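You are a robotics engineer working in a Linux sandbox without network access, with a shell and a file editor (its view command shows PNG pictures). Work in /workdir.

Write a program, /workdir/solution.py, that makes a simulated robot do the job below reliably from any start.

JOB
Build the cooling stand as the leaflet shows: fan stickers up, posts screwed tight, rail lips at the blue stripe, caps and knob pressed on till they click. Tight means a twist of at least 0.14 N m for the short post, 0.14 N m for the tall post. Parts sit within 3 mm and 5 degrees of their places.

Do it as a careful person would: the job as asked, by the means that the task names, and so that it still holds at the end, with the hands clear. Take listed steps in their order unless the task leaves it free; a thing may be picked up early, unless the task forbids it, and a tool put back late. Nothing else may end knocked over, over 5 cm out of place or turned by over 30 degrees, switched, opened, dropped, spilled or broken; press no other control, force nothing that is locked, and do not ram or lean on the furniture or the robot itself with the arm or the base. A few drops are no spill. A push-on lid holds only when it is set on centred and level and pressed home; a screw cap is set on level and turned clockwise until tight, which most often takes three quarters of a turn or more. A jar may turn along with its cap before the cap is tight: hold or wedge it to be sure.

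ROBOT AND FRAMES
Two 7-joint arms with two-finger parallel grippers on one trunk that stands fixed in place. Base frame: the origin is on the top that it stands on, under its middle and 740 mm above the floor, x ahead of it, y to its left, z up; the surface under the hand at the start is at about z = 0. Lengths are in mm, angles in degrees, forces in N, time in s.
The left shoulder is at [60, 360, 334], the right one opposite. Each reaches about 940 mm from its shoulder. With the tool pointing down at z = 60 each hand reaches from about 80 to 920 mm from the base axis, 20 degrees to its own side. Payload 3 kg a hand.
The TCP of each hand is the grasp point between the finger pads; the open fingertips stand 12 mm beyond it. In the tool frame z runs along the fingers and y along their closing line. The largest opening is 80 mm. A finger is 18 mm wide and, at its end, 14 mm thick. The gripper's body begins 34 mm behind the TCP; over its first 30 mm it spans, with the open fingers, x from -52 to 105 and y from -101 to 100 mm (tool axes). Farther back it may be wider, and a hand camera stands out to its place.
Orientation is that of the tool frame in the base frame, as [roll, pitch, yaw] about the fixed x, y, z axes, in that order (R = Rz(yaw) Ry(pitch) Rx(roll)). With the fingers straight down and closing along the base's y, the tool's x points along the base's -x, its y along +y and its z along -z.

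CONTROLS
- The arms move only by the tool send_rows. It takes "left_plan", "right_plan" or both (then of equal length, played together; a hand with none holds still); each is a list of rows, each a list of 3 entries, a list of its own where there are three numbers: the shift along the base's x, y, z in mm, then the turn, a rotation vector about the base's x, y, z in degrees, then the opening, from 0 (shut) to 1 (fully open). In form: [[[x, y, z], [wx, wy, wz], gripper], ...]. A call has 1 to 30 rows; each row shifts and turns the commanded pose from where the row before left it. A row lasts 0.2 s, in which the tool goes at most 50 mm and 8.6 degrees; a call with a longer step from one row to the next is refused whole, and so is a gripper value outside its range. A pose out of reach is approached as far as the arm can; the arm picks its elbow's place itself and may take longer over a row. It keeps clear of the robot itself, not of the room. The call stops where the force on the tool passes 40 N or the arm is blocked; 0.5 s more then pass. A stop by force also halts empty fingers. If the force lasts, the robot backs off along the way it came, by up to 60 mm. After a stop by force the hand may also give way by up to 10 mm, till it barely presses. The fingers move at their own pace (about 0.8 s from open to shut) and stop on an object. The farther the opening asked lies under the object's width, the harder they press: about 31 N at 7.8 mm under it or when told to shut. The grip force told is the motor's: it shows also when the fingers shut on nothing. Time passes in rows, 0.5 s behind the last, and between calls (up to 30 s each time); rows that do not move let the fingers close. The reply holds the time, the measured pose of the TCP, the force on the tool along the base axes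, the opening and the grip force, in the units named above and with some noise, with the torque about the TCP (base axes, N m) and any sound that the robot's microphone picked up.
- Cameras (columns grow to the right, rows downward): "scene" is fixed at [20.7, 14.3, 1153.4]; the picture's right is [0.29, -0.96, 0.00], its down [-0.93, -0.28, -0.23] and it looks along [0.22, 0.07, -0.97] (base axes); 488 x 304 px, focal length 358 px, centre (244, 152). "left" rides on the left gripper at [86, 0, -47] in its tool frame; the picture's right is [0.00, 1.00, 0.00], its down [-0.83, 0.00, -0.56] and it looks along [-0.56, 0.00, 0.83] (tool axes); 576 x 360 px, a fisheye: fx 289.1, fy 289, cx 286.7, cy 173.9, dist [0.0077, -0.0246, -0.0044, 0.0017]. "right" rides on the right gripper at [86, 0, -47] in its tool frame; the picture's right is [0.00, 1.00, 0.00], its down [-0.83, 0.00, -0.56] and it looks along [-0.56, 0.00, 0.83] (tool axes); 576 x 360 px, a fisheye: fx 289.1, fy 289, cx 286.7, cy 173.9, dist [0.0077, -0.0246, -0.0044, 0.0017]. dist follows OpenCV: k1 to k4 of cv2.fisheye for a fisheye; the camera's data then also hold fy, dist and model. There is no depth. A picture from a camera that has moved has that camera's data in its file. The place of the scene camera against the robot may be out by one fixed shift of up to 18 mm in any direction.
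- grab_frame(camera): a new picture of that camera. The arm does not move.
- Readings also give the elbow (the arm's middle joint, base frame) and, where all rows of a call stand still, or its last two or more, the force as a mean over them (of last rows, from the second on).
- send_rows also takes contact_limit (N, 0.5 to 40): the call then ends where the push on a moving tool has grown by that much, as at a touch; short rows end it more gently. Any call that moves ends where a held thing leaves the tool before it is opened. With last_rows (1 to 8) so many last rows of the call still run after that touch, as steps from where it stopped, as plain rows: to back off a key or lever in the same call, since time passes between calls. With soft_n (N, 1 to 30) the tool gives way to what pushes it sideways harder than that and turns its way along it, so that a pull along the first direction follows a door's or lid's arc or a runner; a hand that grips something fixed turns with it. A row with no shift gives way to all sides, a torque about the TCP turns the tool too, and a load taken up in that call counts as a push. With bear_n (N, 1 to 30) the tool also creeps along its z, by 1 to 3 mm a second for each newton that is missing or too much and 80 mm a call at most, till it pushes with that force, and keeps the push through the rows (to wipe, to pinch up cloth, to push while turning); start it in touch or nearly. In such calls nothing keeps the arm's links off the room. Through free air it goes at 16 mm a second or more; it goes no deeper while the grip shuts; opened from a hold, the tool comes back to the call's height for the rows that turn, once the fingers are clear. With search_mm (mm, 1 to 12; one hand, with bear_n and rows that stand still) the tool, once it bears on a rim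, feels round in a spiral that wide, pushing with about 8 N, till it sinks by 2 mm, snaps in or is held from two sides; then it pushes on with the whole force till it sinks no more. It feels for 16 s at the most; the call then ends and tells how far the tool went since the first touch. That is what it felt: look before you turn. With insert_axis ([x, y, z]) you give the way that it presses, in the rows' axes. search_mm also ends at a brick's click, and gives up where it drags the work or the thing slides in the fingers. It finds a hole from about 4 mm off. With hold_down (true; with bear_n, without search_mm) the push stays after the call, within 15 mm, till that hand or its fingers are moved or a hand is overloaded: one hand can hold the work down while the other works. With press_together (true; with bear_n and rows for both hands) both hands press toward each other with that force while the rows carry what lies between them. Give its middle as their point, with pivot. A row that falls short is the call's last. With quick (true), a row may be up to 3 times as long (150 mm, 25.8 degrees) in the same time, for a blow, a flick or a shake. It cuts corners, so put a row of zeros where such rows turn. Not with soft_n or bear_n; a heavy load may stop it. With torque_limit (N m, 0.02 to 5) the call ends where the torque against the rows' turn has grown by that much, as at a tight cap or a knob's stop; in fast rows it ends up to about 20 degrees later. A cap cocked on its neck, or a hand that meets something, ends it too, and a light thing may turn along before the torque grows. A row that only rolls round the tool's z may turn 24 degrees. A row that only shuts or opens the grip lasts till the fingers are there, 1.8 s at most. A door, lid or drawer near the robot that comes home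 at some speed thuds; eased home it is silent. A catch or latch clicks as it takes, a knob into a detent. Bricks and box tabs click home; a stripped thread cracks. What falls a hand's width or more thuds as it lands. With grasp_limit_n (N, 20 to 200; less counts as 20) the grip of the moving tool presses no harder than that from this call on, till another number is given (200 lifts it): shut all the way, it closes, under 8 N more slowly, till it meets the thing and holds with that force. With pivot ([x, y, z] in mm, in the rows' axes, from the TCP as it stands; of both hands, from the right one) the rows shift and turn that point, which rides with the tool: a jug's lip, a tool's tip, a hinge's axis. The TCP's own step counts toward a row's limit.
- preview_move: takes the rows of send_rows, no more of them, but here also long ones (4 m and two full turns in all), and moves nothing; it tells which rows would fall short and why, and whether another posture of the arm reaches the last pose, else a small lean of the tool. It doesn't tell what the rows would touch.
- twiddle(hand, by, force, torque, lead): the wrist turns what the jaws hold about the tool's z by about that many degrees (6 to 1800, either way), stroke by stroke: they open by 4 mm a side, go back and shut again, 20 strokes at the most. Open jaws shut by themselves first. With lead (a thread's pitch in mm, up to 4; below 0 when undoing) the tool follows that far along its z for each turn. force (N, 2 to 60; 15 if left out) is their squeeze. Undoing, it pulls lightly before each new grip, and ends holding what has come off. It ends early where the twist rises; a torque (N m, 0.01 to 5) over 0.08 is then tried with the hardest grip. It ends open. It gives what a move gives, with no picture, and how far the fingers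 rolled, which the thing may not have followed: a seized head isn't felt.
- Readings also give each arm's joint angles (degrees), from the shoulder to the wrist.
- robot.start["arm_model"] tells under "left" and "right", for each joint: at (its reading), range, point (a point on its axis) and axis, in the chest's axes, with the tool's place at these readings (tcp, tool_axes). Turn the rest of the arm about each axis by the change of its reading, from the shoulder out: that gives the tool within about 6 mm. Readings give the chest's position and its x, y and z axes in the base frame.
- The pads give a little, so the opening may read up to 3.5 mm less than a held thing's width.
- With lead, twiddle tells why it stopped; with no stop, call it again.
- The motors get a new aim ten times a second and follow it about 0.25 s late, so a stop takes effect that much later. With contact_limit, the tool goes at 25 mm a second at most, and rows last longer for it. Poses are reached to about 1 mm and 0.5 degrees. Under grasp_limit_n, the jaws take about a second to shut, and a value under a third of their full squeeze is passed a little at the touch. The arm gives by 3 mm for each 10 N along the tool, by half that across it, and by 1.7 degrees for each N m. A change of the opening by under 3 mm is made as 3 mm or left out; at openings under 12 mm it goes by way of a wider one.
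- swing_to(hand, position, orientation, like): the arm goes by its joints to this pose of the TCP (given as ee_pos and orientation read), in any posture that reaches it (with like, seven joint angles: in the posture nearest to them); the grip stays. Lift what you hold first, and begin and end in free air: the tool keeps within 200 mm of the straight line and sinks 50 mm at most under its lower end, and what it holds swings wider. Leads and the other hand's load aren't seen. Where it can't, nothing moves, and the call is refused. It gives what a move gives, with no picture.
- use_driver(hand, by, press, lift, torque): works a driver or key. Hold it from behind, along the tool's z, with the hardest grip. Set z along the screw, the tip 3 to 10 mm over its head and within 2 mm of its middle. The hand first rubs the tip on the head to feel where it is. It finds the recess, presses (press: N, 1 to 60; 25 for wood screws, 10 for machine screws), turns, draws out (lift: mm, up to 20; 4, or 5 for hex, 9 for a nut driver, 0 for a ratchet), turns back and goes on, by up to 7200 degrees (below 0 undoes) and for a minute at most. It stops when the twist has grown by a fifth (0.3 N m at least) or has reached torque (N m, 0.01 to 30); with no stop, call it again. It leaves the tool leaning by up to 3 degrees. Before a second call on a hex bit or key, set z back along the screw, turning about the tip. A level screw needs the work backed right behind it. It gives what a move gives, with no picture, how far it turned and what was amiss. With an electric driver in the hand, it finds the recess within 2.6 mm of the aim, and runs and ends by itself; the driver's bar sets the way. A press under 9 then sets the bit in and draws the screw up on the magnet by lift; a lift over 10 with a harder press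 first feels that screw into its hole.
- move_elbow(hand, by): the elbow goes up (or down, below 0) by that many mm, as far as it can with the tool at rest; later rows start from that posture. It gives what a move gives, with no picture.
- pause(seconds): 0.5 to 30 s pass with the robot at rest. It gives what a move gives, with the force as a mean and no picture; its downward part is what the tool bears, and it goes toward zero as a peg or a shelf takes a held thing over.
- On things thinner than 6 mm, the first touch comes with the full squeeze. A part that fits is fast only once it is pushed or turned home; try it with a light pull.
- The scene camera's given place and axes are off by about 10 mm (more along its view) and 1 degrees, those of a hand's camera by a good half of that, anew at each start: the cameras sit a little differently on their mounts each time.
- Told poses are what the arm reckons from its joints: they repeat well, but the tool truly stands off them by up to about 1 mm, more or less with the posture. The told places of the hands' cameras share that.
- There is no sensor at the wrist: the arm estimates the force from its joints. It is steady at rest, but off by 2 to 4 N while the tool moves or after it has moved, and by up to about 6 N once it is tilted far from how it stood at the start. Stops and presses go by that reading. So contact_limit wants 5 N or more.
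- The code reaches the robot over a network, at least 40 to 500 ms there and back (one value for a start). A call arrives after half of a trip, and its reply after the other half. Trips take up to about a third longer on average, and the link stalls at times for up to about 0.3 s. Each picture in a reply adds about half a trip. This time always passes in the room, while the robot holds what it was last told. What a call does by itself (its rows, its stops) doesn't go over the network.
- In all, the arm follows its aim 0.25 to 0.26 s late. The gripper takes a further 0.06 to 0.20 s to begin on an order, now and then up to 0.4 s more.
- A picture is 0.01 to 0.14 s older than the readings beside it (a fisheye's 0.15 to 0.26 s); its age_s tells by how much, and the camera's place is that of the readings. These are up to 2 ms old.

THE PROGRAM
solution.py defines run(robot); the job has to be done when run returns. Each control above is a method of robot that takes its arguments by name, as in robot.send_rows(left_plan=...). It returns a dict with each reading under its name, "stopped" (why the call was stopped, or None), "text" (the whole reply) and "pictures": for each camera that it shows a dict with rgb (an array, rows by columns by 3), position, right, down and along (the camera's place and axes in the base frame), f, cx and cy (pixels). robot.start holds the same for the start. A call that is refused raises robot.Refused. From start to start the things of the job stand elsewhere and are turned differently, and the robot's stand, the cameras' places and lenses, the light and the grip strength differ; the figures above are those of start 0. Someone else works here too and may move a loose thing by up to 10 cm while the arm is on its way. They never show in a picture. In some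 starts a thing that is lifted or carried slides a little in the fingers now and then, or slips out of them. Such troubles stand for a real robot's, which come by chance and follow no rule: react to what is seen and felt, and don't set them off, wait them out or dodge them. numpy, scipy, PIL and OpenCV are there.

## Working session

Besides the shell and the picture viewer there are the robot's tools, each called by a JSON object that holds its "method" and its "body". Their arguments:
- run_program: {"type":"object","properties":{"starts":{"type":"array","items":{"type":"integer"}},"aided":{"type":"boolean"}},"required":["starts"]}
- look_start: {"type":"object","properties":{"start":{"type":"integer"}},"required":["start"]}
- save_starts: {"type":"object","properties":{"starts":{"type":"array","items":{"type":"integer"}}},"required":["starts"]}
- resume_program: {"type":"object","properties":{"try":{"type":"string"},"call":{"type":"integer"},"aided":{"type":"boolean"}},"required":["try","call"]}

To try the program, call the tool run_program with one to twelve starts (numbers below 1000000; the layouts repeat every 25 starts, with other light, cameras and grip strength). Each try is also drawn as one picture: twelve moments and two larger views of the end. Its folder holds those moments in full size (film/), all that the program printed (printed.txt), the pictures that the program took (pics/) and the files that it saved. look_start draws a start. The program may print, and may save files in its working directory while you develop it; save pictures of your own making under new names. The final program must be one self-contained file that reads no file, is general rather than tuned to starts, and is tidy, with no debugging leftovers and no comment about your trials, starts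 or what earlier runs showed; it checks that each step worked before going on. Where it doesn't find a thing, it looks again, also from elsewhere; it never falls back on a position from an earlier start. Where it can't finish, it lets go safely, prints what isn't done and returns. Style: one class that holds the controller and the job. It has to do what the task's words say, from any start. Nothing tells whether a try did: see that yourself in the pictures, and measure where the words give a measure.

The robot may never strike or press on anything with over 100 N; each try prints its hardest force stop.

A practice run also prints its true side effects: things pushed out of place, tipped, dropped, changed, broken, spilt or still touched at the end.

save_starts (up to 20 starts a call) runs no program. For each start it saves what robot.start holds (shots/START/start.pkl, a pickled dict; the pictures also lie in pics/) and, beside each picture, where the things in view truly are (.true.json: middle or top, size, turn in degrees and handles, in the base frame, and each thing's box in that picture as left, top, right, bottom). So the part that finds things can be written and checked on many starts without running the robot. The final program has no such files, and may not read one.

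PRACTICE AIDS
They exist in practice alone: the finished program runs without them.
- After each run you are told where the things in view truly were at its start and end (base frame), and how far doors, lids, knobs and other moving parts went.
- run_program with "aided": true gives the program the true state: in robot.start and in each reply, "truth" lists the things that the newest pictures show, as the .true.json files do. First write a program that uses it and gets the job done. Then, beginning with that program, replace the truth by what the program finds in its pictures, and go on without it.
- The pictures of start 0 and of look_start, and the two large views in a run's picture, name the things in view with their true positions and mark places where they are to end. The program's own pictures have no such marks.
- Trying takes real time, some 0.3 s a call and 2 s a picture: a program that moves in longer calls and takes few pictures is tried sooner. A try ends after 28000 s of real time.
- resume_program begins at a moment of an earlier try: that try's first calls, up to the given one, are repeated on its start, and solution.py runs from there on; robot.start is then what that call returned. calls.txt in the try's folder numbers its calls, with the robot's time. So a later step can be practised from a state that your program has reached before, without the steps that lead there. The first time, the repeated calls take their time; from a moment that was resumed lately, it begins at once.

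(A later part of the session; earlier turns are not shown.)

```bash
cd /workdir && cat src/a_geometry.py src/b_parts.py
```

```text
"""Builds the laptop cooling stand in the leaflet's order: fans, guards, caps, knob, posts, rails.

Lengths are in mm and angles in degrees. A pose is a 4 x 4 matrix. A solid is (pose, half size, round): a box, or a
cylinder about its own z. A part's frame lies in the middle of its underside, as it sits in the finished stand.
"""
import heapq
import itertools
from types import SimpleNamespace as Record

import cv2
import numpy as np
from numpy.linalg import inv, norm
from scipy.optimize import least_squares
from scipy.spatial.distance import cdist
from scipy.spatial.transform import Rotation

HANDS = ('left', 'right')
OTHER = {'left': 'right', 'right': 'left'}
STILL = [(np.zeros(3), np.zeros(3))]


# ---------------------------------------------------------------------------------------------------- geometry

def turn(axis, degrees):
    """Rotation matrices about a named axis, one for each angle."""
    angle = np.radians(np.asarray(degrees, float))
    i, j, k = np.roll([0, 1, 2], -'xyz'.index(axis))
    matrix = np.zeros(angle.shape + (3, 3))
    matrix[..., i, i] = 1
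    matrix[..., j, j] = matrix[..., k, k] = np.cos(angle)
    matrix[..., k, j] = np.sin(angle)
    matrix[..., j, k] = -np.sin(angle)
    return matrix


def frame(origin=(0, 0, 0), yaw=0, pitch=0, roll=0):
    pose = np.eye(4)
    pose[:3, :3] = turn('z', yaw) @ turn('y', pitch) @ turn('x', roll)
    pose[:3, 3] = origin
    return pose


def tool_frame(origin, yaw, tilt=0):
    """A tool pose with the fingers down. At yaw 0 its camera looks along +x; a positive tilt raises the camera."""
    return frame(origin, yaw, tilt + 180)


def carry(pose, points):
    return np.asarray(points, float) @ pose[:3, :3].T + pose[:3, 3]


def nudged(pose, shift, spin=(0, 0, 0)):
    """The pose shifted along the base axes and turned about its own origin by a rotation vector."""
    result = pose.copy()
    result[:3, :3] = cv2.Rodrigues(np.radians(spin))[0] @ pose[:3, :3]
    result[:3, 3] += shift
    return result


def raised(pose, height):
    return nudged(pose, (0, 0, height))


def backed(tool, length):
    """The tool pose drawn back as steeply as it can without moving along its closing line."""
    way = np.array([0, 0, 1]) - tool[2, 1] * tool[:3, 1]
    return nudged(tool, length * way / norm(way))


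def difference(start, end):
    """The shift and the rotation vector that lead from one pose to another."""
    return end[:3, 3] - start[:3, 3], Rotation.from_matrix(end[:3, :3] @ start[:3, :3].T).as_rotvec(degrees=True)


def heading(vector):
    return np.degrees(np.arctan2(vector[1], vector[0]))


def box(length, width, bottom, top, x=0, y=0):
    return frame((x, y, (bottom + top) / 2)), np.array([length, width, top - bottom]) / 2, False


def rod(diameter, bottom, top, x=0, y=0):
    return box(diameter, diameter, bottom, top, x, y)[:2] + (True,)


def placed(solids, pose):
    return [(pose @ own, half, is_round) for own, half, is_round in solids]


def in_solids(solids, points):
    """The points in each solid's own frame, and the solids' half sizes."""
    poses = np.array([solid[0] for solid in solids])
    axes = poses[:, :3, :3].transpose(1, 0, 2).reshape(3, -1)
    local = (points @ axes).reshape(points.shape[:-1] + (len(solids), 3))
    return local - np.einsum('ni,nij->nj', poses[:, :3, 3], poses[:, :3, :3]), np.array([solid[1] for solid in solids])


def distance(solids, points):
    """Signed distance from each point to the nearest solid."""
    if not solids:
        return np.full(points.shape[:-1], np.inf)
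    local, half = in_solids(solids, points)
    is_round = np.array([solid[2] for solid in solids])
    x, y, z = np.moveaxis(np.abs(local), -1, 0)
    a, c = np.where(is_round, np.sqrt(x * x + y * y), x) - half[:, 0], z - half[:, 2]
    b = np.where(is_round, -np.inf, y - half[:, 1])
    outside = np.sqrt(np.maximum(a, 0) ** 2 + np.maximum(b, 0) ** 2 + np.maximum(c, 0) ** 2)
    return (outside + np.minimum(np.maximum(np.maximum(a, b), c), 0)).min(-1)


def entries(solids, eye, points, margin=0.0):
    """At what share of the way from the eye to each point the line enters each solid, grown by the margin."""
    local, half = in_solids(solids, points)
    start, half = in_solids(solids, eye)[0], half + margin
    way = local - start + 1e-9
    is_round = np.array([solid[2] for solid in solids])
    near, far = (-np.sign(way) * half - start) / way, (np.sign(way) * half - start) / way
    a, b = (way[..., :2] ** 2).sum(-1), (way[..., :2] * start[:, :2]).sum(-1)
    square = b * b - a * ((start[:, :2] ** 2).sum(-1) - half[:, 0] ** 2)
    root = np.sign(square) * np.sqrt(np.abs(square))
    enter = np.where(is_round, (-b - root) / a, np.maximum(near[..., 0], near[..., 1]))
    leave = np.where(is_round, (-b + root) / a, np.minimum(far[..., 0], far[..., 1]))
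    enter, leave = np.maximum(np.maximum(enter, near[..., 2]), 0), np.minimum(leave, far[..., 2])
    return np.where(enter < leave, enter, np.inf)


def hidden(solids, eye, points, margin=0.0):
    """Which of the points the solids hide from the eye."""
    if not solids or not len(points):
        return np.zeros(len(points), bool)
    return (entries(solids, eye, points, margin) < 1).any(-1)


def corners(solid):
    """Points whose convex hull is the solid."""
    pose, half, is_round = solid
    angle = np.radians(np.arange(0, 360, 18))
    ring = np.c_[np.cos(angle), np.sin(angle)] if is_round else np.array([(1, 1), (-1, 1), (-1, -1), (1, -1)])
    return carry(pose, np.vstack([np.c_[ring, np.full(len(ring), side)] for side in (-1, 1)]) * half)


def spheres(*rows):
    """Rows of (xs, ys, zs, radius), each spread over all its combinations, as an array of x, y, z, radius."""
    return np.array([spot for row in rows for spot in itertools.product(*map(np.atleast_1d, row))], float)


# ---------------------------------------------------------------------------------------------------- the robot

SHOULDER = np.array([60.0, -360.0, 334.0])          # of the right arm; the left arm is its mirror image
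MIRROR = np.array([1.0, -1.0, 1.0])
LINK_TWIST = (0, -90, 90, 90, -90, 90, 90)
LINK_OFFSET = np.array([[0, 0, 0], [0, 0, 0], [0, -316, 0], [82.5, 0, 0], [-82.5, 384, 0], [0, 0, 0], [88, 0, 0]])
JOINT_SIGN, JOINT_ZERO = np.array([1, 1, 1, -1, 1, -1, 1]), np.array([0, 0, 0, 0, 0, 180, 45])
TOOL_LENGTH, TOOL_TURN = 207, turn('z', 135)
HOME = np.array([0.0, -35.0, 0.0, 140.0, 0.0, 75.0, 0.0])
WAITING = np.array([25.0, -12.0, 0.0, 152.0, 0.0, 40.0])
LINK_SPHERES = (
    spheres((0, (-80, -30), 0, 58)),
    spheres((0, 0, (30, 80), 58), (0, (-70, -130, -190), 0, 60)),
    spheres((0, 0, -70, 60), (82, (20, 60), 0, 56)),
    spheres((0, 0, (20, 60), 56), (-82, (60, 110), 0, 58)),
    spheres((0, 0, -220, 55), (0, 52, -175, 45), (0, 85, (-125, -70), 36), (0, (30, 80), 0, 52)),
    spheres((0, 0, 9, 52), (88, (-20, 35), 0, 50)))
ARM_RADII = np.concatenate([link[:, 3] for link in LINK_SPHERES])
ARM_LINKS = np.concatenate([np.full(len(link), i) for i, link in enumerate(LINK_SPHERES)])
HAND_BODY = spheres(((-13, 13), np.linspace(-95, 95, 14), -41, 11), (0, np.linspace(-78, 78, 6), (-64, -88), 31),
                    (92, 0, -66, 22), (55, 0, -83, 14), (-47, (-11, 11), (-51, -76), 8),
                    (0, 0, (-135, -170), 49), (0, (-68, 68), -130, 28))
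CAMERA_STAND = [rod(116, 0, 58), rod(60, 0, 90), box(190, 60, 82, 101, -26),
                (frame((-4, 0, 100), 0, -10) @ frame((0, 0, 450)), np.array([20, 20, 450.0]), True)]
ARM_BASE = {hand: [box(166, 190, 0, 30, -11, y), box(154, 150, 0, 140, -17, y), rod(150, 0, 145, 60, y),
                   rod(122, 0, 395, 60, y)] for hand, y in zip(HANDS, (360, -360))}
BASE_COLUMNS = [rod(150, 0, 145, 60, y) for y in (360, -360)]


def link_turn(index, angle):
    return turn('x', LINK_TWIST[index]) @ turn('z', angle)


def arm_frames(hand, joints):
    """Origins and axes of the seven links and of the tool, for one posture or many."""
    angles = np.asarray(joints) * JOINT_SIGN + JOINT_ZERO
    origin, axes, links = SHOULDER + np.zeros(angles.shape[:-1] + (3,)), np.eye(3), []
    for i in range(7):
        origin, axes = origin + axes @ LINK_OFFSET[i], axes @ link_turn(i, angles[..., i])
        links.append((origin, axes))
    side = MIRROR if hand == 'left' else np.ones(3)
    links.append((origin + axes[..., 2] * TOOL_LENGTH, axes @ TOOL_TURN * side))
    return [(origin * side, axes * side[:, None]) for origin, axes in links]


def tool_pose(hand, joints):
    pose = np.eye(4)
    pose[:3, 3], pose[:3, :3] = arm_frames(hand, joints)[-1]
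    return pose


def on_link(link, points):
    origin, axes = link
    return points[:, :3] @ np.swapaxes(axes, -1, -2) + origin[..., None, :]


def arm_points(links):
    return np.concatenate([on_link(link, shape) for link, shape in zip(links, LINK_SPHERES)], axis=-2)


def arm_spheres(hand, joints):
    """Middles and radii of spheres that cover an arm and its open hand."""
    links, shape = arm_frames(hand, joints), np.vstack([HAND_BODY, spheres((0, (-40, 40), -10, 28))])
    return np.vstack([arm_points(links), on_link(links[-1], shape)]), np.r_[ARM_RADII, shape[:, 3]]


def parked(hand, spot):
    """A posture in which an arm leaves the most room for the other one to work at a spot."""
    away = spot[:2] * (MIRROR[:2] if hand == 'left' else 1) - SHOULDER[:2]
    if norm(away) > 340:
        return np.array([-15.0 if hand == 'left' else 0.0, -55, 0, 120, 0, 90, 0])
    bearing = 15 * np.round(heading(away) / 15)
    if hand == 'left' and bearing > 50:
        return np.array([bearing - 180, -10, 0, 110, 0, 80, 0])
    return np.array([np.clip(bearing, -15, 45 if hand == 'left' else 15), -65, 0, 110, 0, 90, 0])


def sphere_gap(points, radii, others, other_radii):
    """The least gap between each set of spheres and one other set."""
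    gaps = cdist(points.reshape(-1, 3), others) - other_radii
    return (gaps.min(1).reshape(points.shape[:-1]) - radii).min(-1)


def finger_points(opening):
    """Small spheres over both fingers."""
    one = spheres(((-9, 0, 9), (0, 7, 14), (12, 3), 1), ((-9, 9), (0, 15), -6, 1), ((-6, 6), 19, (-17, -27), 8))
    one[:, 1] += opening / 2
    return np.vstack([one, one * [1, -1, 1, 1]])


def finger_solids(opening):
    """What the hand hides from its own camera."""
    return [box(46, 206, -110, -33)] + [solid for side in (-1, 1) for solid in (
        box(18, 15, -8, 12, 0, side * (opening / 2 + 7.5)), box(22, 20, -22, -4, 0, side * (opening / 2 + 15)),
        box(22, 16, -34, -20, 0, side * (opening / 2 + 20)))]


def postures(hand, pose, limits, step=4.0):
    """The joint angles that give a tool pose, for a spread of angles of the last joint."""
    side = MIRROR if hand == 'left' else np.ones(3)
    tcp, axes = pose[:3, 3] * side, pose[:3, :3] * side * side[:, None]
    in_plane = heading(tcp - SHOULDER) - heading(axes[:, 1]) + 90
    last = np.arange(limits[6, 0] + (in_plane - limits[6, 0]) % step, limits[6, 1], step) + JOINT_ZERO[6]
    a7, branch = np.tile(last, 2), np.repeat([1, -1], len(last))
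    link6 = axes @ TOOL_TURN.T @ link_turn(6, a7).transpose(0, 2, 1)
    wrist = tcp - TOOL_LENGTH * axes[:, 2] - link6 @ LINK_OFFSET[6] - SHOULDER
    upper, fore = np.hypot(316, 82.5), np.hypot(384, 82.5)
    with np.errstate(invalid='ignore'):
        elbow = np.arccos((upper ** 2 + fore ** 2 - (wrist ** 2).sum(1)) / (2 * upper * fore))
        a4 = np.degrees(elbow + np.arctan2(316, 82.5) + np.arctan2(384, 82.5)) - 360
        in4 = np.array([82.5, 0, 316]) @ link_turn(3, a4) + LINK_OFFSET[4]
        in6 = np.einsum('ni,nij->nj', wrist, link6)
        a6 = np.degrees(np.arctan2(in6[:, 0], in6[:, 1]) + branch * np.arccos(in4[:, 1] / norm(in6[:, :2], axis=1)))
    link5 = link6 @ link_turn(5, a6).transpose(0, 2, 1)
    in5 = np.einsum('ni,nij->nj', wrist, link5) * np.sign(in4[:, :1])
    a5 = np.degrees(np.arctan2(-in5[:, 1], in5[:, 0]))
    link3 = link5 @ (link_turn(3, a4) @ link_turn(4, a5)).transpose(0, 2, 1)
    found = []
    for s in (1, -1):
        a1, a3 = np.arctan2(s * link3[:, 1, 2], s * link3[:, 0, 2]), np.arctan2(s * link3[:, 2, 1], -s * link3[:, 2, 0])
        shoulder = np.degrees([a1, s * np.arccos(np.clip(link3[:, 2, 2], -1, 1)), a3])
        found.append((np.c_[shoulder.T, a4, a5, a6 % 360, a7] - JOINT_ZERO) * JOINT_SIGN)
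    found = np.vstack(found)
    return found[((found > limits[:, 0] + 3) & (found < limits[:, 1] - 3)).all(1)]


# ---------------------------------------------------------------------------------------------------- the parts

BEVEL = np.array([0.11, 0.11, 0.27])                # by this much the outline of a round part falls short of its size


def outline(solid):
    """Samples of a solid's edges: rows of point, direction and the normals of the two faces that meet there."""
    pose, half, is_round = solid
    if is_round:
        half = half - BEVEL
        angle = np.radians(np.arange(0, 361, 6 if half[0] > 4 else 15))
        ring = half[0] * np.c_[np.cos(angle), np.sin(angle), 0 * angle]
    else:
        ring = np.array([(1, 1, 0), (-1, 1, 0), (-1, -1, 0), (1, -1, 0), (1, 1, 0)]) * half
    up = np.array([0, 0, 1.0])
    faces = np.cross(np.diff(ring, axis=0), up)
    rows = []
    for i, face in enumerate(faces):
        rows += [segment(ring[i] + side * half[2] * up, ring[i + 1] + side * half[2] * up, side * up, face)
                 for side in (-1, 1)]
        rows.append(segment(ring[i] - half[2] * up, ring[i] + half[2] * up, faces[i - 1], face, 1.5))
    rows = np.concatenate(rows) @ pose[:3, :3].T
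    rows[:, 0] += pose[:3, 3]
    return rows


def segment(start, end, face=(0, 0, 1), other=(0, 0, 0), spacing=3.0):
    """Edge samples along a line. Without a second face it is a mark, seen wherever its face is."""
    start, way = np.array(start, float), np.subtract(end, start)
    count = int(np.ceil(norm(way) / spacing))
    return np.array([(start + way * (i + 0.5) / count, way / norm(way), face, other) for i in range(count)], float)


def path(points, face=(0, 0, 1)):
    return np.concatenate([segment(start, end, face) for start, end in zip(points, points[1:])])


def circle(radius, x, y, z, up=1):
    """Edge samples round a hole or a mark in a face that looks up or down."""
    angle = np.linspace(0, 2 * np.pi, int(12 + 2 * radius), endpoint=False)
    return np.array([((x + radius * np.cos(a), y + radius * np.sin(a), z), (-np.sin(a), np.cos(a), 0), (0, 0, up),
                      (0, 0, 0)) for a in angle])


def inside(solid):
    """Points spread through a solid."""
    pose, half, is_round = solid
    spots = np.array(list(itertools.product(*[np.linspace(-0.6, 0.6, int(np.clip(size / 3, 3, 7))) for size in half])))
    return carry(pose, spots * half)


def model(colours, solids, marks=(), alike=360, hold=14):
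    """A kind of part. It looks alike after a turn by `alike` degrees; `hold` is the TCP's height in a grip from above."""
    edges = [outline(solid) for solid in solids]
    owner = np.concatenate([np.full(len(rows), i) for i, rows in enumerate(edges)]
                           + [np.zeros(len(rows), int) for rows in marks])
    return Record(colours=colours.split(), solids=solids, body=np.vstack([inside(solid) for solid in solids]), edges=np.concatenate(edges + list(marks)), owner=owner,
                  hull=np.vstack([corners(solid) for solid in solids]), size=2 * solids[0][1], round=solids[0][2],
                  turns=np.arange(0, 360, alike), hold=hold)


def corner_holes(z, up=1):
    return [circle(2.5, x, y, z, up) for x in (-20, 20) for y in (-20, 20)]


def rail_holes(z, up=1):
    return [circle(4.75, x, 0, z, up) for x in (-STUD_X, STUD_X)]


def post(colour, length):
    return model(colour, [rod(25, 0, length), rod(7.5, length, length + 9)], [circle(3.15, 0, 0, 0, -1)], 15, length - 5)


PLATE_TOP, PIN_TOP, STUD_TOP, SHAFT_TOP = 24, 54, 34, 37
FAN_X, STUD_X, STUD_Y = (-75, 0, 75), 128, 72
PINS = [(x + side * 20, side * 20) for x in FAN_X for side in (-1, 1)]
STUDS = [(x, y) for y in (-STUD_Y, STUD_Y) for x in (-STUD_X, STUD_X)]
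STRIPE = [(-100, -93, 24), (100, -93, 24), (100, -85, 24), (-100, -85, 24), (-100, -93, 24)]
RIM = [(-149.6, -94.6, 23.8), (149.6, -94.6, 23.8), (149.6, 94.6, 23.8), (-149.6, 94.6, 23.8), (-149.6, -94.6, 23.8)]
MODELS = {
    'plate': model('grey', [box(300, 190, 18, PLATE_TOP)], [circle(22, x, 0, 24) for x in FAN_X] + [path(STRIPE), path(RIM)]),
    'fan': model('black orange', [box(50, 50, 0, 15)],
                 [circle(9, 0, 0, 15), circle(23, 0, 0, 15)] + corner_holes(15) + corner_holes(0, -1), 90),
    'guard': model('grey', [box(50, 50, 0, 8)], [circle(22.5, 0, 0, 8)] + corner_holes(8) + corner_holes(0, -1), 90),
    'cap': model('red', [rod(12, 0, 13)], alike=15),
    'knob': model('orange', [rod(20, 0, 16)], alike=15),
    'short post': post('blue', 42),
    'tall post': post('black', 66),
    'lipped rail': model('blue', [box(290, 24, 0, 14), box(36, 4, 14, 28, -90, -10), box(36, 4, 14, 28, 90, -10)],
                         rail_holes(14)),
    'plain rail': model('black', [box(290, 24, 0, 14)], rail_holes(14), 180),
}
PLATE_PARTS = ([rod(4, PLATE_TOP, PIN_TOP, *spot) for spot in PINS] + [rod(6, PLATE_TOP, SHAFT_TOP, STUD_X, 0)]
               + [rod(6, PLATE_TOP, STUD_TOP, *spot) for spot in STUDS])
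LEAFLET_BULK = [(frame(roll=60) @ frame((0, 153, -30)), np.array([215, 157, 35.0]), False), box(430, 125, 0, 220, 0, 160)]
FINGER_ROOM, HOVER = 5, 60
TILTS = ((0,), (15, -15), (30, -30), (45,), (55, -32))
EASY_TILTS = sum(TILTS[:3], ())
RAKES = [frame((-12, 0, 0), side) @ frame((-4, 0, 1.8), 0, -slope) @ frame((145, 0, 0), end)      # a rail, ready to push along x
         for side in (-90, 90) for slope in (18, 30) for end in (0, 180)]
FLIPS = ((-32, 58), (50, -40), (-25, 48))           # tilts of the hand that turn a part onto its next face
STROKE = range(15, 121, 15)
TIGHT, STEPS, DOWN = 0.14, 40, [0, 0, -1]


def seats():
    """The places on the plate in the leaflet's order, each with the height of what the part is threaded onto."""
    rows = ([('fan', (x, 0, 24), PIN_TOP) for x in FAN_X] + [('guard', (x, 0, 39), PIN_TOP) for x in FAN_X]
            + [('cap', (x, y, 47), PIN_TOP) for x, y in PINS] + [('knob', (STUD_X, 0, 25.5), SHAFT_TOP)]
            + [('short post' if y < 0 else 'tall post', (x, y, 24), STUD_TOP) for x, y in STUDS]
            + [('lipped rail', (0, -STUD_Y, 66), 75), ('plain rail', (0, STUD_Y, 90), 99)])
    return [Record(kind=kind, pose=frame(spot), depth=top - spot[2], lift=max(top, PIN_TOP) - spot[2] + 30,
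                   proud=6.5 if 'post' in kind else 3.5 if kind in ('cap', 'knob') else 2.5,
                   screwed='post' in kind, pressed=kind in ('cap', 'knob'), part=None, done=False)
            for kind, spot, top in rows]


def resting_poses(kind):
    """For each way in which a part may lie, its poses at all headings, with its middle over the origin."""
    model = MODELS[kind]
    step = 2 if model.size[0] > 100 else 15
    groups = [[frame(yaw=yaw) for yaw in range(0, min(360 // len(model.turns), 180), step)]]
    if 'post' in kind:
        groups.append([frame(yaw=yaw, pitch=90) for yaw in range(0, 360, step)])
    return [[nudged(pose, -middle(model, pose)) for pose in poses] for poses in groups]


def upright(pose):
    return pose[2, 2] > 0.9


def middle(model, pose):
    return (pose @ model.solids[0][0])[:3, 3]


def apart(part, model, pose):
    """How far a model at a pose is from the middle of a part."""
    return distance(placed(model.solids, pose), middle(part.model, part.pose)[None])[0]


def resting(model, pose, floor=0.0):
    """The pose lowered onto a level surface."""
    return raised(pose, floor + 0.3 - carry(pose, model.hull)[:, 2].min())


def footing(model, pose):
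    """The direction in the part's frame that points up once it has toppled to rest, and how near it is to a tipping point."""
    up = pose[2, :3]
    axes = np.array([up * [1, 1, 0] + 1e-9, up * [0, 0, 1] + 1e-9]) if model.round else np.diag(up + 1e-9)
    loads = norm(axes / model.size, axis=1)
    best, second = np.argsort(-loads)[:2]
    return axes[best] / norm(axes[best]), loads[second] / loads[best]


def settled(model, pose):
    """The pose in which the part comes to rest when it is let go on the table."""
    up = pose[:3, :3] @ footing(model, pose)[0]
    axis = np.cross(up, (0, 0, 1))
    spin = axis * np.degrees(np.arctan2(norm(axis), up[2])) / (norm(axis) + 1e-12)
    level = nudged(pose, (0, 0, 0), spin)
    return resting(model, nudged(level, middle(model, pose) - middle(model, level)))


def headroom(tilt):
    """How high over a level surface the TCP of a tilted hand has to stay."""
    return np.interp(tilt, (-45, -32, -15, 0, 15, 45, 52, 60), (33.5, 17.3, 16, 14, 16, 17, 18.5, 24))


def tilt_of(tool):
    return np.degrees(np.arctan2(tool[2, 0], -tool[2, 2]))


def release_pose(rest, grip):
    """The part's pose when it is let go: at rest, unless the hand cannot come down that far."""
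    tool = rest @ grip
    return raised(rest, max(headroom(tilt_of(tool)) - tool[2, 3], 0))


def span(model, grip):
    """How wide the part is between the fingers."""
    return np.ptp(carry(inv(grip), model.hull)[:, 1])


def pairs_of(tilts):
    """Tilts for taking a part and for setting it down the same way up."""
    return [(tilt, tilt) for tilt in tilts]


def facings(model, pose):
    """The headings along which a part at rest can be taken or pushed."""
    level = abs(pose[2, 2]) > 0.7
    return heading(pose[:, 0 if level else 2]) + np.arange(0, 360, 15 if model.round and level else 90)


def swept(model, pose, shift):
    """Points on a part's edges, at steps along a straight way."""
    return carry(pose, model.edges[::3, 0]) + np.linspace(0, shift, 13)[:, None]


def grips(model, pose, tilt, after):
    """Tool poses in the part's frame that take it with one tilt to its faces and can set it down with another."""
    pose = settled(model, pose)
    hull, side, level = carry(pose, model.hull), np.sign(after - tilt), abs(pose[2, 2]) > 0.7
    centre, floor, top = middle(model, pose), hull[:, 2].min(), hull[:, 2].max()
    height = floor + max(model.hold if upright(pose) else centre[2] - floor, headroom(tilt))
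    if height - 14.5 > (centre[2] - 3 if model.round and not level else top - 5):
        return []
    yaws, half = facings(model, pose), model.size[0 if level else 2] / 2
    if side and not level:
        yaws = [yaws[1 + side]]
    along = -side * np.clip(headroom(after) + 1 - half, 0, half - 1)
    if not side and tilt in TILTS[-1]:
        along = np.sign(tilt) * min(0.72 * min(half, model.size[0] / 2) + 1, 19)
    found = []
    for yaw in yaws:
        tool = tool_frame(np.r_[centre[:2], height] + along * turn('z', yaw)[:, 0], yaw, tilt)
        across = carry(inv(tool), hull)[:, 1]
        if np.ptp(across) < 76 and (distance(placed(model.solids, pose), carry(tool, HAND_BODY[:, :3]))
                                    > HAND_BODY[:, 3] + 2).all():
            found.append(inv(pose) @ tool @ frame((0, (across.min() + across.max()) / 2, 0)))
    return [grip for grip in found if not side or lands_well(model, grip, after)]


def lands_well(model, grip, tilt):
    """Whether a part that is let go from a tilted hand has only a little way to fall, and no doubt which way."""
    rest = resting(model, tool_frame((0, 0, 0), 0, tilt) @ inv(grip))
    fall = release_pose(rest, grip)[2, 3] - rest[2, 3]
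    return footing(model, rest)[1] < 0.5 and fall < 7 and middle(model, rest)[2] < 40
```

```bash
cd /workdir && cat src/c_pictures.py
```

```text
# ---------------------------------------------------------------------------------------------------- pictures

MAP_CORNER, MAP_SIZE, MAP_STEP = np.array([-80.0, -900.0]), (420, 900), 2.0
SURVEY = {'left': ((220, 540), (450, 500), (450, 150), (220, 100)),
          'right': ((220, -430), (450, -430), (450, -80), (220, -80))}
SURVEY_SHIFTS = ((0, 0), (-60, 60), (40, -70), (-60, -70), (40, 60))
COLOURS = ('green', 'grey', 'black', 'red', 'orange', 'blue')


def viewpoint(target, yaw, tilt, away):
    """The tool pose from which the hand's camera looks at a target from some way off."""
    pose = tool_frame(target, yaw, tilt)
    return pose @ frame(-np.array([86, 0, -47]) - away * np.array([-0.56, 0, 0.83]))


def project(view, local):
    """Pixels of points that are given in the fisheye camera's own frame."""
    radius = np.hypot(local[..., 0], local[..., 1]) + 1e-9
    angle = np.arctan2(radius, local[..., 2])
    bent = angle * np.polyval([*view.dist[::-1], 1], angle * angle) / radius
    return local[..., :2] * bent[..., None] * view.focal + view.centre


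def in_picture(view, pixels, border=4):
    size = np.array(view.rgb.shape[1::-1])
    return ((pixels > border) & (pixels < size - border)).all(-1) & (norm(pixels - view.centre, axis=-1) < 290 - border)


def in_sight(view, points, blockers=()):
    """The pixels of points in the base frame, and which of them the camera sees."""
    pixels = project(view, carry(inv(view.camera), points))
    seen = in_picture(view, pixels)
    seen[seen] = ~hidden(view.blockers + list(blockers), view.camera[:3, 3], points[seen], 1.0)
    return pixels, seen


def sample(image, pixels, how=cv2.INTER_LINEAR):
    spots = pixels.reshape(len(pixels), -1, 2).astype(np.float32)
    return cv2.remap(image, spots, None, how).reshape(pixels.shape[:-1] + image.shape[2:])


def blurred(image, width):
    return cv2.GaussianBlur(image, (0, 0), width)


def ramp(values, zero, one):
    return np.clip((values - zero) / (one - zero), 0, 1)


def tints(rgb, blur):
    """Greenness, warmth and lightness of each pixel. Shade changes only the last, sunlight hardly the first."""
    red, green, blue = np.moveaxis(np.log(blurred(rgb, blur) + 6), -1, 0)
    return np.dstack([green - (red + blue) / 2, red - blue, (red + green + blue) / 3])


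def table_tint(view):
    """The tints of the table in a picture that shows mostly table."""
    pixels, seen = in_sight(view, np.array(list(itertools.product(range(0, 700, 12), range(-540, 560, 12), [0.0]))))
    values = sample(tints(view.rgb, 2), pixels[seen])
    return np.median(values[values[:, 0] > np.percentile(values[:, 0], 45)], axis=0)


def colour_maps(rgb, table):
    """How much each pixel belongs to each of the COLOURS, judged against the table."""
    greenness, warmth, light = np.moveaxis(tints(rgb, 0.9) - table.astype(np.float32), -1, 0)
    plain = ramp(warmth, -0.55, -0.3) * ramp(warmth, 0.75, 0.45)
    green = plain * ramp(greenness, -0.065, -0.03)
    weight = (blurred(green, 1.5) > 0.8) + np.float32(1e-3)
    shade = light - blurred(light * weight, 15) / blurred(weight, 15)
    neutral, dark = plain * ramp(greenness, -0.32, -0.22), ramp(shade, -0.25, -0.55)
    black = neutral * np.maximum(dark * (1 - green), ramp(shade, -0.7, -1.0))
    return dict(green=np.maximum(green - black, 0), grey=neutral * (1 - green) * (1 - dark), black=black,
                red=ramp(greenness, -0.2, -0.34) * ramp(warmth, 0.15, 0.4), blue=ramp(warmth, -0.3, -0.65),
                orange=ramp(greenness, -0.28, -0.16) * ramp(warmth, 0.7, 1.0))


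def top_view(views, height):
    """The colours of a level plane on the map's grid, drawn from the views that look down on it most steeply."""
    grid = np.full(MAP_SIZE + (3,), float(height))
    grid[..., :2] = MAP_CORNER + MAP_STEP * np.moveaxis(np.indices(MAP_SIZE), 0, -1)
    total, colours = np.full(MAP_SIZE, 1e-6, np.float32), dict.fromkeys(COLOURS, 0)
    for view in views:
        coarse = grid[1::3, 1::3].reshape(-1, 3)
        ray = view.camera[:3, 3] - coarse
        weight = in_sight(view, coarse)[1] * ramp(ray[:, 2] / norm(ray, axis=1), 0.4, 1) ** 4 * 400 / norm(ray, axis=1)
        weight = cv2.erode(weight.reshape(MAP_SIZE[0] // 3, -1).astype(np.float32), None)
        weight, pixels = cv2.resize(weight, MAP_SIZE[::-1]), project(view, carry(inv(view.camera), grid))
        total += weight
        colours = {name: colours[name] + weight * sample(view.colours[name], pixels) for name in COLOURS}
    return {name: colours[name] / (total + 1e-3) for name in COLOURS}


def cover(solids, grown=0, corner=MAP_CORNER, size=MAP_SIZE):
    """A map of the ground that the solids cover."""
    mask = np.ones(size, np.uint8)
    for solid in solids:
        cells = (corners(solid)[:, :2] - corner) / MAP_STEP
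        cv2.fillConvexPoly(mask, cv2.convexHull(np.int32(16 * cells[:, ::-1])), 0, shift=4)
    return (cv2.distanceTransform(mask, cv2.DIST_L2, 3) * MAP_STEP <= grown).astype(np.float32)


def stencil(solids, pose, grown=0):
    """The same as a small map round the origin."""
    half = int(max(np.abs(corners(solid)[:, :2]).max() for solid in placed(solids, pose)) / MAP_STEP) + 14
    return cover(placed(solids, pose), grown, -half * MAP_STEP, (2 * half + 1,) * 2)


def mean_under(colour, mask):
    return cv2.filter2D(colour, -1, mask / mask.sum(), borderType=cv2.BORDER_CONSTANT)


def best_places(poses, match, count, apart):
    """The best few places for any of the poses, as (score, pose). match(pose) rates every cell of the map."""
    scores = np.array([match(pose) for pose in poses])
    best, places = scores.max(0), []
    for _ in range(count):
        cell = np.unravel_index(best.argmax(), MAP_SIZE)
        pose = nudged(poses[scores[(..., *cell)].argmax()], (*MAP_CORNER + MAP_STEP * np.array(cell), 0))
        places.append((float(best[cell]), pose))
        cv2.circle(best, (int(cell[1]), int(cell[0])), int(apart / MAP_STEP), -1, -1)
    return places


def altered(pose, x, pivot=None):
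    """The pose moved by three shifts and three turns, along the axes of a pivot frame or else of its own."""
    pivot = pose if pivot is None else pivot
    return pivot @ nudged(np.eye(4), x[:3], x[3:6]) @ inv(pivot) @ pose


def seen_edges(view, camera, model, pose, blockers):
    """The model's edge samples that the camera sees as outline or marks."""
    edges, eye = model.edges, carry(inv(pose), camera[:3, 3])
    facing = np.einsum('nkj,nj->nk', edges[:, 2:], eye - edges[:, 0]) > 0
    shown = facing[:, 0] != facing[:, 1]
    for i, solid in enumerate(model.solids):
        others = shown & (model.owner != i)
        shown[others] = ~hidden([solid], eye, edges[others, 0], 0.3)
    edges = edges[shown]
    edges = edges[in_picture(view, project(view, carry(inv(camera) @ pose, edges[:, 0])))]
    return edges[~hidden(view.blockers + list(blockers), camera[:3, 3], carry(pose, edges[:, 0]), 1.0)]


def edge_pixels(view, relative, edges):
    """Where the edge samples lie in the picture, and which way they run there."""
    pixels = project(view, carry(relative, edges[:, 0]))
    along = project(view, carry(relative, edges[:, 0] + 0.1 * edges[:, 1])) - pixels
    return pixels, along / (norm(along, axis=1, keepdims=True) + 1e-9)


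def find_edges(view, relative, edges, reach):
    """Looks across each edge sample for a step in the picture. Gives its pixel, the way across, and if it was found."""
    pixels, along = edge_pixels(view, relative, edges)
    across = along[:, ::-1] * [1, -1]
    steps = np.arange(-reach - 1.5, reach + 1.6, 0.5)
    spots = (pixels[:, None, None] + steps[:, None, None] * across[:, None, None]
             + np.array([-1.5, -0.5, 0.5, 1.5])[:, None] * along[:, None, None])
    strip = sample(view.rgb, spots, cv2.INTER_CUBIC).mean(2)
    slope, steps = norm(strip[:, 3:] - strip[:, :-3], axis=2), steps[:-3] + 0.75
    peaks = (slope[:, 1:-1] >= slope[:, :-2]) & (slope[:, 1:-1] >= slope[:, 2:])
    best = (slope[:, 1:-1] * peaks * np.exp(-0.5 * (steps[1:-1] / reach) ** 2)).argmax(1)
    rows = np.arange(len(edges))
    before, top, after = (slope[rows, best + k] for k in range(3))
    offset = steps[best + 1] + np.clip(0.25 * (before - after) / (before - 2 * top + after - 1e-9), -0.5, 0.5)
    return pixels + offset[:, None] * across, across, peaks[rows, best] & (top > 7)


def gradients(rgb):
    """The products xx, xy and yy of the picture's gradient, summed over its channels."""
    dx, dy = (cv2.Sobel(blurred(rgb, 0.7), -1, *order) / 8 for order in ((1, 0), (0, 1)))
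    return np.dstack([(dx * dx).sum(2), (dx * dy).sum(2), (dy * dy).sum(2)])


def vote(views, model, scene, spread, blockers):
    """Rough numbers for fit_edges, by trial: those that lay the model's edges on the sharpest steps."""
    x, chance = np.zeros(len(spread)), np.random.default_rng(0)
    for width in (1, 0.35, 0.12):
        moves = np.vstack([0 * x, chance.normal(0, width, (1500, len(x)))])
        votes = [np.zeros((1, len(moves)))]
        for view in views:
            camera, pose = scene(x, view)
            edges = seen_edges(view, camera, model, pose, blockers)
            edges = edges[::1 + len(edges) // 200]
            if not len(edges):
                continue
            pixels, along = edge_pixels(view, inv(camera) @ pose, edges)
            slopes = np.stack([100 * (project(view, carry(np.linalg.solve(*scene(x + step / 100, view)), edges[:, 0]))
                                      - pixels) for step in np.diag(spread)], axis=1)
            blur = np.clip(0.15 * width * np.sqrt((slopes ** 2).sum((1, 2)).mean()), 0.3, 4)
            products = sample(blurred(view.gradients, blur), pixels[:, None] + moves @ slopes)
            u, v = along.T
            across, lengthwise = (np.sqrt(np.abs(products @ weights.T[..., None]))[..., 0] for weights in (
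                np.array([v * v, -2 * u * v, u * u]), np.array([u * u, 2 * u * v, v * v])))
            strength = np.maximum(across - 0.7 * lengthwise, 0)
            votes.append(strength / (strength + 3))
        away = ((x / np.maximum(spread, 1e-9) + moves) ** 2).sum(1)
        x = x + moves[(np.vstack(votes).mean(0) - 0.003 * away).argmax()] * spread
    return x


def fit_edges(views, model, scene, spread, blockers=(), reaches=None):
    """Finds the numbers x for which the model's edges fall on those of the pictures.

    scene(x, view) gives the poses of the camera and of the model, and spread how far each number may be from zero.
    The fit starts from a vote, or else from zero with the given reaches in pixels.
    The result holds x, how unsure each number is, the share of the edges in view that matched, and their count.
    """
    def misses(values):
        return np.concatenate([((project(view, carry(np.linalg.solve(*scene(values, view)), points)) - pixels)
                                * across).sum(1) for view, points, pixels, across in matches])

    spread = np.asarray(spread, float)
    free = np.diag(spread)[spread > 0]
    x = 0 * spread if reaches else vote(views, model, scene, spread, blockers)
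    for reach in reaches or (3, 2, 2):
        matches, count = [], 0
        for view in views:
            camera, pose = scene(x, view)
            edges = seen_edges(view, camera, model, pose, blockers)
            if len(edges):
                pixels, across, found = find_edges(view, inv(camera) @ pose, edges, reach)
                matches.append((view, edges[found, 0], pixels[found], across[found]))
                count += len(edges)
        if not count:
            return Record(x=0 * x, doubt=spread, share=0.0, count=0)
        miss = misses(x)
        slopes = np.stack([(misses(x + 0.01 * step) - miss) / 0.01 for step in free], axis=1)
        here, move, scale = x[spread > 0] / spread[spread > 0], np.zeros(len(free)), max(reach / 4, 0.4)
        for softness in (3, 2, 1.5, 1, 1, 1):
            weights = 1 / (1 + ((miss + slopes @ move) / (softness * scale)) ** 2) / (3 * scale) ** 2
            certainty = slopes.T @ (slopes * weights[:, None]) + np.eye(len(free))
            move = -np.linalg.solve(certainty, slopes.T @ (weights * miss) + here)
        x = x + move @ free
    return Record(x=x, doubt=np.sqrt(np.diag(inv(certainty))) @ free, share=(np.abs(misses(x)) < 1).sum() / count,
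                  count=count)


def filled(views, model, pose, blockers=()):
    """The share of the model's body in view that shows its colours."""
    values = []
    for view in views:
        pixels, seen = in_sight(view, carry(pose, model.body), blockers)
        if seen.any():
            values.append(sum(sample(view.colours[name], pixels[seen]) for name in model.colours))
    return float(np.minimum(np.concatenate(values), 1).mean()) if values else 0.0


def planar(model, pose, doubt):
    """The spread for a part that has only been shifted and turned on what it lies on."""
    spin = 0 if model.round and abs(pose[2, 2]) > 0.9 else np.degrees(doubt / max(model.size.max() / 2, 15))
    return doubt, doubt, 0, 0, 0, spin


def fit_pose(views, model, pose, spread, pivot=None, blockers=()):
    """Fits a model near a pose; the spread is along the pivot's axes, by default those of the base at its middle."""
    pivot = frame(middle(model, pose)) if pivot is None else pivot
    fit = fit_edges(views, model, lambda x, view: (view.camera, altered(pose, x, pivot)), spread, blockers)
    fit.pose = altered(pose, fit.x, pivot)
    fit.filled = filled(views, model, fit.pose, blockers)
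    fit.score = fit.share * fit.filled
    return fit
```

```bash
cd /workdir && cat src/d_motion.py
```

```text
class Trouble(Exception):
    """A step could not be carried out."""


class StandBuilder:
    """Drives both arms, keeps track of where things are, and builds the stand."""

    def __init__(self, robot):
        self.robot = robot
        self.now = dict(robot.start)
        self.limits = np.array(robot.start['arm_model']['right']['range'])
        self.jaws = dict.fromkeys(HANDS, 1.0)
        self.held = dict.fromkeys(HANDS)
        self.free_air = dict.fromkeys(HANDS, 0.0)       # the height from which each hand last came straight down
        self.lens, self.mount, self.tint = {}, {}, {}   # each camera's told place in its hand, its error, its table tint
        self.plate = self.leaflet = None
        self.edges = -540, 540
        self.seats = seats()
        self.parts, self.clutter = [], []
        self.lost = []                                  # where parts were last seen that have to be looked for
        self.surveys, self.surveyed = 0, False
        self.clicked = False
        self.stances = {}
        self.shunned, self.taken_spots = [], []

    # ------------------------------------------------------------------------------------------ readings and rows

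    def pose(self, hand):
        roll, pitch, yaw = self.now[hand + '_orientation']
        return frame(self.now[hand + '_ee_pos'], yaw, pitch, roll)

    def joints(self, hand):
        return np.array(self.now[hand + '_joint angles'])

    def opening(self, hand):
        return self.now[hand + '_gripper_width']

    def note(self, reply):
        """Takes in the robot's reply to a move. Tells whether the move ran to its end."""
        self.now = reply
        self.clicked |= 'snap' in reply['text'].partition('heard')[2].partition('\n')[0]
        for hand, part in self.held.items():
            if part and (self.opening(hand) < part.width - 6 or 'left the tool' in reply['text']):
                self.held[hand], part.pose = None, self.pose(hand) @ part.grasp
                self.lose(part, f'slipped out of the {hand} hand')
        return not reply['stopped'] and 'out of reach' not in reply['text']

    def lose(self, part, why):
        """Gives up the present step, since the part has to be looked for."""
        self.forget(part)
        raise Trouble(f'the {part.kind} {why}')

    def forget(self, part):
        self.parts = [other for other in self.parts if other is not part]
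        self.lost.append(Record(kind=part.kind, spot=middle(part.model, part.pose)))
        for seat in self.seats:
            if seat.part is part:
                seat.part, seat.done = None, False

    def plan(self, hand, rows):
        return {hand + '_plan': [[shift.tolist(), spin.tolist(), self.jaws[hand]] for shift, spin in rows]}

    def send(self, hand, rows, **options):
        """Plays rows of (shift, spin). Tells whether nothing stopped them."""
        return all(self.note(self.robot.send_rows(**self.plan(hand, rows[i:i + 30]), **options))
                   for i in range(0, len(rows), 30))

    def rows_to(self, hand, goal, step):
        shift, spin = difference(self.pose(hand), goal)
        count = int(max(1, np.ceil(norm(shift) / step), np.ceil(norm(spin) / 8)))
        return [(shift / count, spin / count)] * count

    def glide(self, hand, goal, tries=1):
        """Goes straight to a pose through free air, and corrects while the measured pose is off."""
        for _ in range(tries):
            if not self.send(hand, self.rows_to(hand, goal, 20) + STILL):
                raise Trouble(f'the {hand} hand was held up')
            if norm((goal - self.pose(hand))[:2, 3]) < 0.45:
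                return

    def lower(self, hand, goal, step):
        """Feels its way down to a pose. Gives the height by which the hand stays above it."""
        for _ in range(3):
            before = self.pose(hand)[2, 3]
            if self.send(hand, self.rows_to(hand, goal, step) + STILL, contact_limit=10):
                break
            if before - self.pose(hand)[2, 3] < 1.5:
                break
        return self.pose(hand)[2, 3] - goal[2, 3]

    def rise(self, hand):
        """Draws the hand back up into free air."""
        pose, way = self.pose(hand), raised if self.held[hand] else backed
        height, self.free_air[hand] = self.free_air[hand] - pose[2, 3], 0
        if height > 5:
            self.send(hand, self.rows_to(hand, way(pose, height), 15) + STILL)

    def allows(self, hand, rows):
        """Whether the robot can play the rows in full."""
        return 'fall short' not in self.robot.preview_move(**self.plan(hand, rows))['text']

    def grip(self, hand, width):
        self.jaws[hand] = float(np.clip(width / 80, 0, 1))
        self.send(hand, STILL)

    # ------------------------------------------------------------------------------------------ keeping clear

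    def room(self):
        """The walls and the leaflet. Until the leaflet is found, the whole back of the table counts as taken."""
        walls = [box(3000, 200, 0, 2000, 0, self.edges[0] - 135), box(200, 3000, 0, 2000, 890)]
        if self.leaflet is not None:
            return walls + placed(LEAFLET_BULK, self.leaflet)
        return walls + [solid for y in (-400, 0, 400) for solid in placed(LEAFLET_BULK, frame((470, y, 0), -90))]

    def fixtures(self):
        return self.room() + CAMERA_STAND + ARM_BASE['left'] + ARM_BASE['right']

    def things(self, without=()):
        """The plate and the parts that are not in a hand."""
        solids = [solid for part in self.parts if not any(part is other for other in (*without, *self.held.values()))
                  for solid in placed(part.model.solids, part.pose)]
        if self.plate is not None:
            solids += placed(MODELS['plate'].solids + PLATE_PARTS, self.plate)
        return solids + self.clutter

    def arm_gap(self, hand, links, other_joints):
        """How far the arm's links stay from the room, from the robot and from the things on the table."""
        points = arm_points(links)
        far = ARM_LINKS >= 3
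        heights = points[..., 2] - ARM_RADII
        gaps = [(distance(self.room() + CAMERA_STAND + ARM_BASE[OTHER[hand]], points) - ARM_RADII).min(-1),
                (distance(ARM_BASE[hand], points[:, far]) - ARM_RADII[far]).min(-1), heights.min(-1) - 30,
                (distance([BASE_COLUMNS[hand == 'left']], points) - ARM_RADII).min(-1) - 22,
                sphere_gap(points, ARM_RADII, *arm_spheres(OTHER[hand], other_joints)) - 10]
        if heights.min() < 140:
            gaps.append((distance(self.things(), points[:, far]) - ARM_RADII[far]).min(-1))
        return np.minimum.reduce(gaps)

    def self_gap(self, links, shape):
        """How far the wrist, the hand and its load stay from the shoulder and the upper arm."""
        points = arm_points(links)
        outer = np.concatenate([points[:, -5:], on_link(links[-1], shape)], axis=1)
        inner = ARM_LINKS <= 1
        gaps = norm(outer[:, :, None] - points[:, None, inner], axis=-1) - ARM_RADII[inner]
        return (gaps.min(2) - np.r_[ARM_RADII[-5:] + (22, 22, 0, 0, 0), shape[:, 3]]).min(1) - 8

    def fixed_gap(self, points, radii, without=()):
        """How far spheres stay from the things, the room and the robot's bases, which bulge out over their feet."""
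        bulge = np.where(radii > 4, radii + 28, 22 * ramp(points[..., 2], 15, 60))
        return np.minimum.reduce([distance(self.things(without), points) - radii, distance(BASE_COLUMNS, points) - bulge,
                                  distance(self.fixtures(), points) - radii - 4]).min(-1)

    def hand_gap(self, hand, points, radii, other_joints, without=()):
        """How far spheres on the hand stay from everything but the table."""
        return np.minimum(self.fixed_gap(points, radii, without),
                          sphere_gap(points, radii, *arm_spheres(OTHER[hand], other_joints)) - 10)

    def strain(self, hand, joints):
        """What speaks against each posture: joints near their ends, an elbow swung out, a singular arm, little room."""
        links = arm_frames(hand, joints)
        gap = np.minimum(self.arm_gap(hand, links, parked(OTHER[hand], links[-1][0][0])),
                         self.self_gap(links, HAND_BODY[-7:]))
        spare = np.minimum(joints - self.limits[:, 0], self.limits[:, 1] - joints)
        jacobian = np.stack([np.c_[np.cross(axes[..., 2], links[-1][0] - origin) / 300, axes[..., 2]]
                             for origin, axes in links[:7]], axis=1)
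        weakest = np.linalg.svd(jacobian, compute_uv=False)[:, -1]
        cost = ((np.maximum(25 - spare, 0) / 12) ** 2).sum(1) + (0.15 / weakest) ** 2 + (joints[:, 2] / 70) ** 2 \
            + (joints[:, 4] / 130) ** 2 + (np.maximum(45 - gap, 0) / 25) ** 2
        return np.where(gap > 5, cost, np.inf)

    def reach(self, hand, poses):
        """The cost of a straight run through the poses, and the postures in which it best begins and ends."""
        first = track = cost = None
        for pose in poses:
            joints = postures(hand, pose, self.limits)
            if not len(joints):
                return np.inf, None
            strain = self.strain(hand, joints)
            if first is None:
                first, track, cost = joints, joints, strain
                continue
            jumps = cdist(track, joints)
            nearest = jumps.argmin(1)
            track, cost = joints[nearest], np.maximum(cost, strain[nearest]) + (jumps.min(1) / 50) ** 4
        best = (cost + norm(first - self.joints(hand), axis=1) / (50 if self.held[hand] else 500)).argmin()
        return (cost[best], np.array([first[best], track[best]])) if cost[best] < 25 else (np.inf, None)

    def way_gaps(self, hand, joints, other=None):
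        """The least gap of arm, hand and load in each of the postures."""
        shape = np.vstack([HAND_BODY, finger_points(self.opening(hand))[::3]])
        part = self.held[hand]
        if part is not None:
            edge = part.model.edges[:, 0]
            load = carry(part.grasp, edge[np.linspace(0, len(edge) - 1, 60).astype(int)])
            shape = np.vstack([shape, np.c_[load, np.full(len(load), 2)]])
        links = arm_frames(hand, joints)
        points, other = on_link(links[-1], shape), self.joints(OTHER[hand]) if other is None else other
        return np.minimum.reduce([self.arm_gap(hand, links, other) + 10, self.self_gap(links, shape) + 10,
                                  self.hand_gap(hand, points, shape[:, 3], other),
                                  (points[..., 2] - shape[:, 3]).min(1) - 10])

    def way_is_clear(self, hand, start, end):
        """Whether a swing of all joints from one posture to another keeps clear; near its ends it may be as tight."""
        joints = np.linspace(start, end, int(np.abs(end - start).max() / 4) + 3)
        gaps, share = self.way_gaps(hand, joints), np.linspace(0, 1, len(joints))
        wanted = np.minimum(22, np.minimum(gaps[0] + 60 * share, gaps[-1] + 60 * (1 - share)) - 6)
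        return bool((gaps >= np.maximum(wanted, min(gaps[0], gaps[-1], 2) - 1)).all())

    def stops(self, hand, start, goal):
        """Postures that a way may pass through: over its ends and its line, drawn back, and scattered between."""
        ends, wishes = [tool_pose(hand, start), tool_pose(hand, goal)], []
        for pose, joints in zip(ends, (start, goal)):
            outward = (pose[:3, 3] - SHOULDER * (MIRROR if hand == 'left' else 1)) * [1, 1, 0]
            shifts = [out * outward / norm(outward) + [0, 0, up]
                      for out, up in ((0, 35), (0, 70), (0, 180), (60, 40), (130, 130), (-110, 110))]
            wishes += [(nudged(pose, shift), joints) for shift in shifts]
        shift, spin = difference(*ends)
        for share, out, up in itertools.product((0.25, 0.5, 0.75), (0, 90), (15, 50)):
            wishes.append((nudged(ends[0], share * shift + [out, 0, up], share * spin), start + share * (goal - start)))
        options = [(postures(hand, pose, self.limits), joints) for pose, joints in wishes]
        stops = [found[norm(found - joints, axis=1).argmin()] for found, joints in options if len(found)]
        drawn = [np.r_[np.clip(mix[0] + mix[2], -20, 50), HOME[1:6], mix[6]] for mix in np.linspace(start, goal, 3)]
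        drawn += [np.r_[end[0], np.clip(end[1], -60, -10), end[2], 125, end[4], 80, end[6]] for end in (start, goal)]
        stops += drawn + [(stop + end) / 2 for stop in drawn for end in (start, goal)]
        yield stops
        chance = np.random.default_rng(0)
        scattered = np.array(stops)[chance.integers(len(stops), size=80)] + chance.normal(0, 20, (80, 7))
        yield stops + list(np.clip(scattered, self.limits[:, 0] + 6, self.limits[:, 1] - 6))

    def route(self, hand, goal):
        """Postures that lead to the goal by clear swings, or None. A part is carried low where there is a choice."""
        start = self.joints(hand)
        if not self.held[hand] and self.way_is_clear(hand, start, goal):
            return [goal]
        wanted = np.clip(self.way_gaps(hand, np.array([start, goal])).min(), 12, 25)
        for stops in self.stops(hand, start, goal):
            stops = np.vstack([start, goal, np.array(stops)[self.way_gaps(hand, np.array(stops)) >= wanted]])
            queue, done = [(0.0, 0.0, [0])], set()
            while queue:
                _, length, way = heapq.heappop(queue)
                if way[-1] in done or (len(way) > 1 and not self.way_is_clear(hand, *stops[way[-2:]])):
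                    continue
                if way[-1] == 1:
                    return stops[way[1:]]
                done.add(way[-1])
                peaks = arm_frames(hand, np.linspace(stops[way[-1]], stops, 5))[-1][0][..., 2].max(0)
                lengths = length + 15 + norm(stops - stops[way[-1]], axis=1) * (np.maximum(peaks / 130, 1) ** 2
                                                                                if self.held[hand] else 1)
                for i in set(range(len(stops))) - done:
                    heapq.heappush(queue, (lengths[i] + 1.3 * norm(stops[i] - goal) + 15 * (i != 1), lengths[i], way + [i]))
        return None

    def swing(self, hand, goal, splits=3):
        """Swings to a posture; in halves where the tool would stray, or where the robot would choose another posture."""
        start, pose = self.joints(hand), tool_pose(hand, goal)
        links = arm_frames(hand, np.linspace(start, goal, 13))
        elbow, wrist, tcp = links[3][0], links[5][0], links[-1][0]
        stray = norm(tcp - np.linspace(tcp[0], tcp[-1], 13), axis=1).max()
        sinks = tcp[:, 2].min() < min(tcp[0, 2], tcp[-1, 2]) - 30 or elbow[-1, 2] < min(elbow[0, 2] - 40, wrist[-1, 2] + 30)
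        if not splits or (stray < 130 and not sinks):
            angles = Rotation.from_matrix(pose[:3, :3]).as_euler('xyz', degrees=True)
            try:
                reply = self.robot.swing_to(hand=hand, position=pose[:3, 3].tolist(), orientation=angles.tolist(),
                                            like=goal.tolist())
            except self.robot.Refused:
                if not splits:
                    return self.glide(hand, pose)
            else:
                if not self.note(reply) or norm(arm_frames(hand, self.joints(hand))[3][0] - elbow[-1]) > 70:
                    raise Trouble(f'the {hand} arm did not reach its posture')
                return
        self.swing(hand, (start + goal) / 2, splits - 1)
        self.swing(hand, goal, splits - 1)

    def follow(self, hand, goal):
        way = self.route(hand, goal)
        if way is None:
            raise Trouble(f'the {hand} arm finds no clear way')
        for stop in way:
            self.swing(hand, stop)

    def make_way(self, hand, track, later=()):
        """Parks the other arm so that it leaves room for some postures, and if it can for later ones as well."""
        def room(rest, postures):
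            return min(sphere_gap(*arm_spheres(hand, joints), *arm_spheres(other, rest)) for joints in postures)

        other, both = OTHER[hand], [*track, *later]
        rests = [parked(other, tool_pose(hand, joints)[:3, 3]) for joints in both]
        enough = min(room(rests[0], track) - 2, 50)
        rests = [self.joints(other)] * bool(self.pose(other)[2, 3] > 450) + rests
        rest = max((rest for rest in rests if room(rest, track) > enough), key=lambda rest: min(room(rest, both), 50))
        if np.abs(self.joints(other) - rest).max() > 4:
            if self.route(other, rest) is None:
                self.follow(hand, np.r_[WAITING, self.joints(hand)[6]])
            self.follow(other, rest)

    def travel(self, hand, track, later=()):
        """Takes the other arm out of the way, then swings to the first of some postures."""
        self.make_way(hand, track, later)
        self.follow(hand, track[0])

    def visit(self, hand, poses):
        """Travels to the easiest of the poses. Tells whether one could be reached."""
        options = [self.reach(hand, [pose]) for pose in poses]
        for _, track in sorted((option for option in options if option[1] is not None), key=lambda o: o[0]):
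            if self.way_gaps(hand, track, parked(OTHER[hand], tool_pose(hand, track[0])[:3, 3]))[0] > 15:
                try:
                    self.travel(hand, track)
                    return True
                except Trouble:
                    continue
        return False
```

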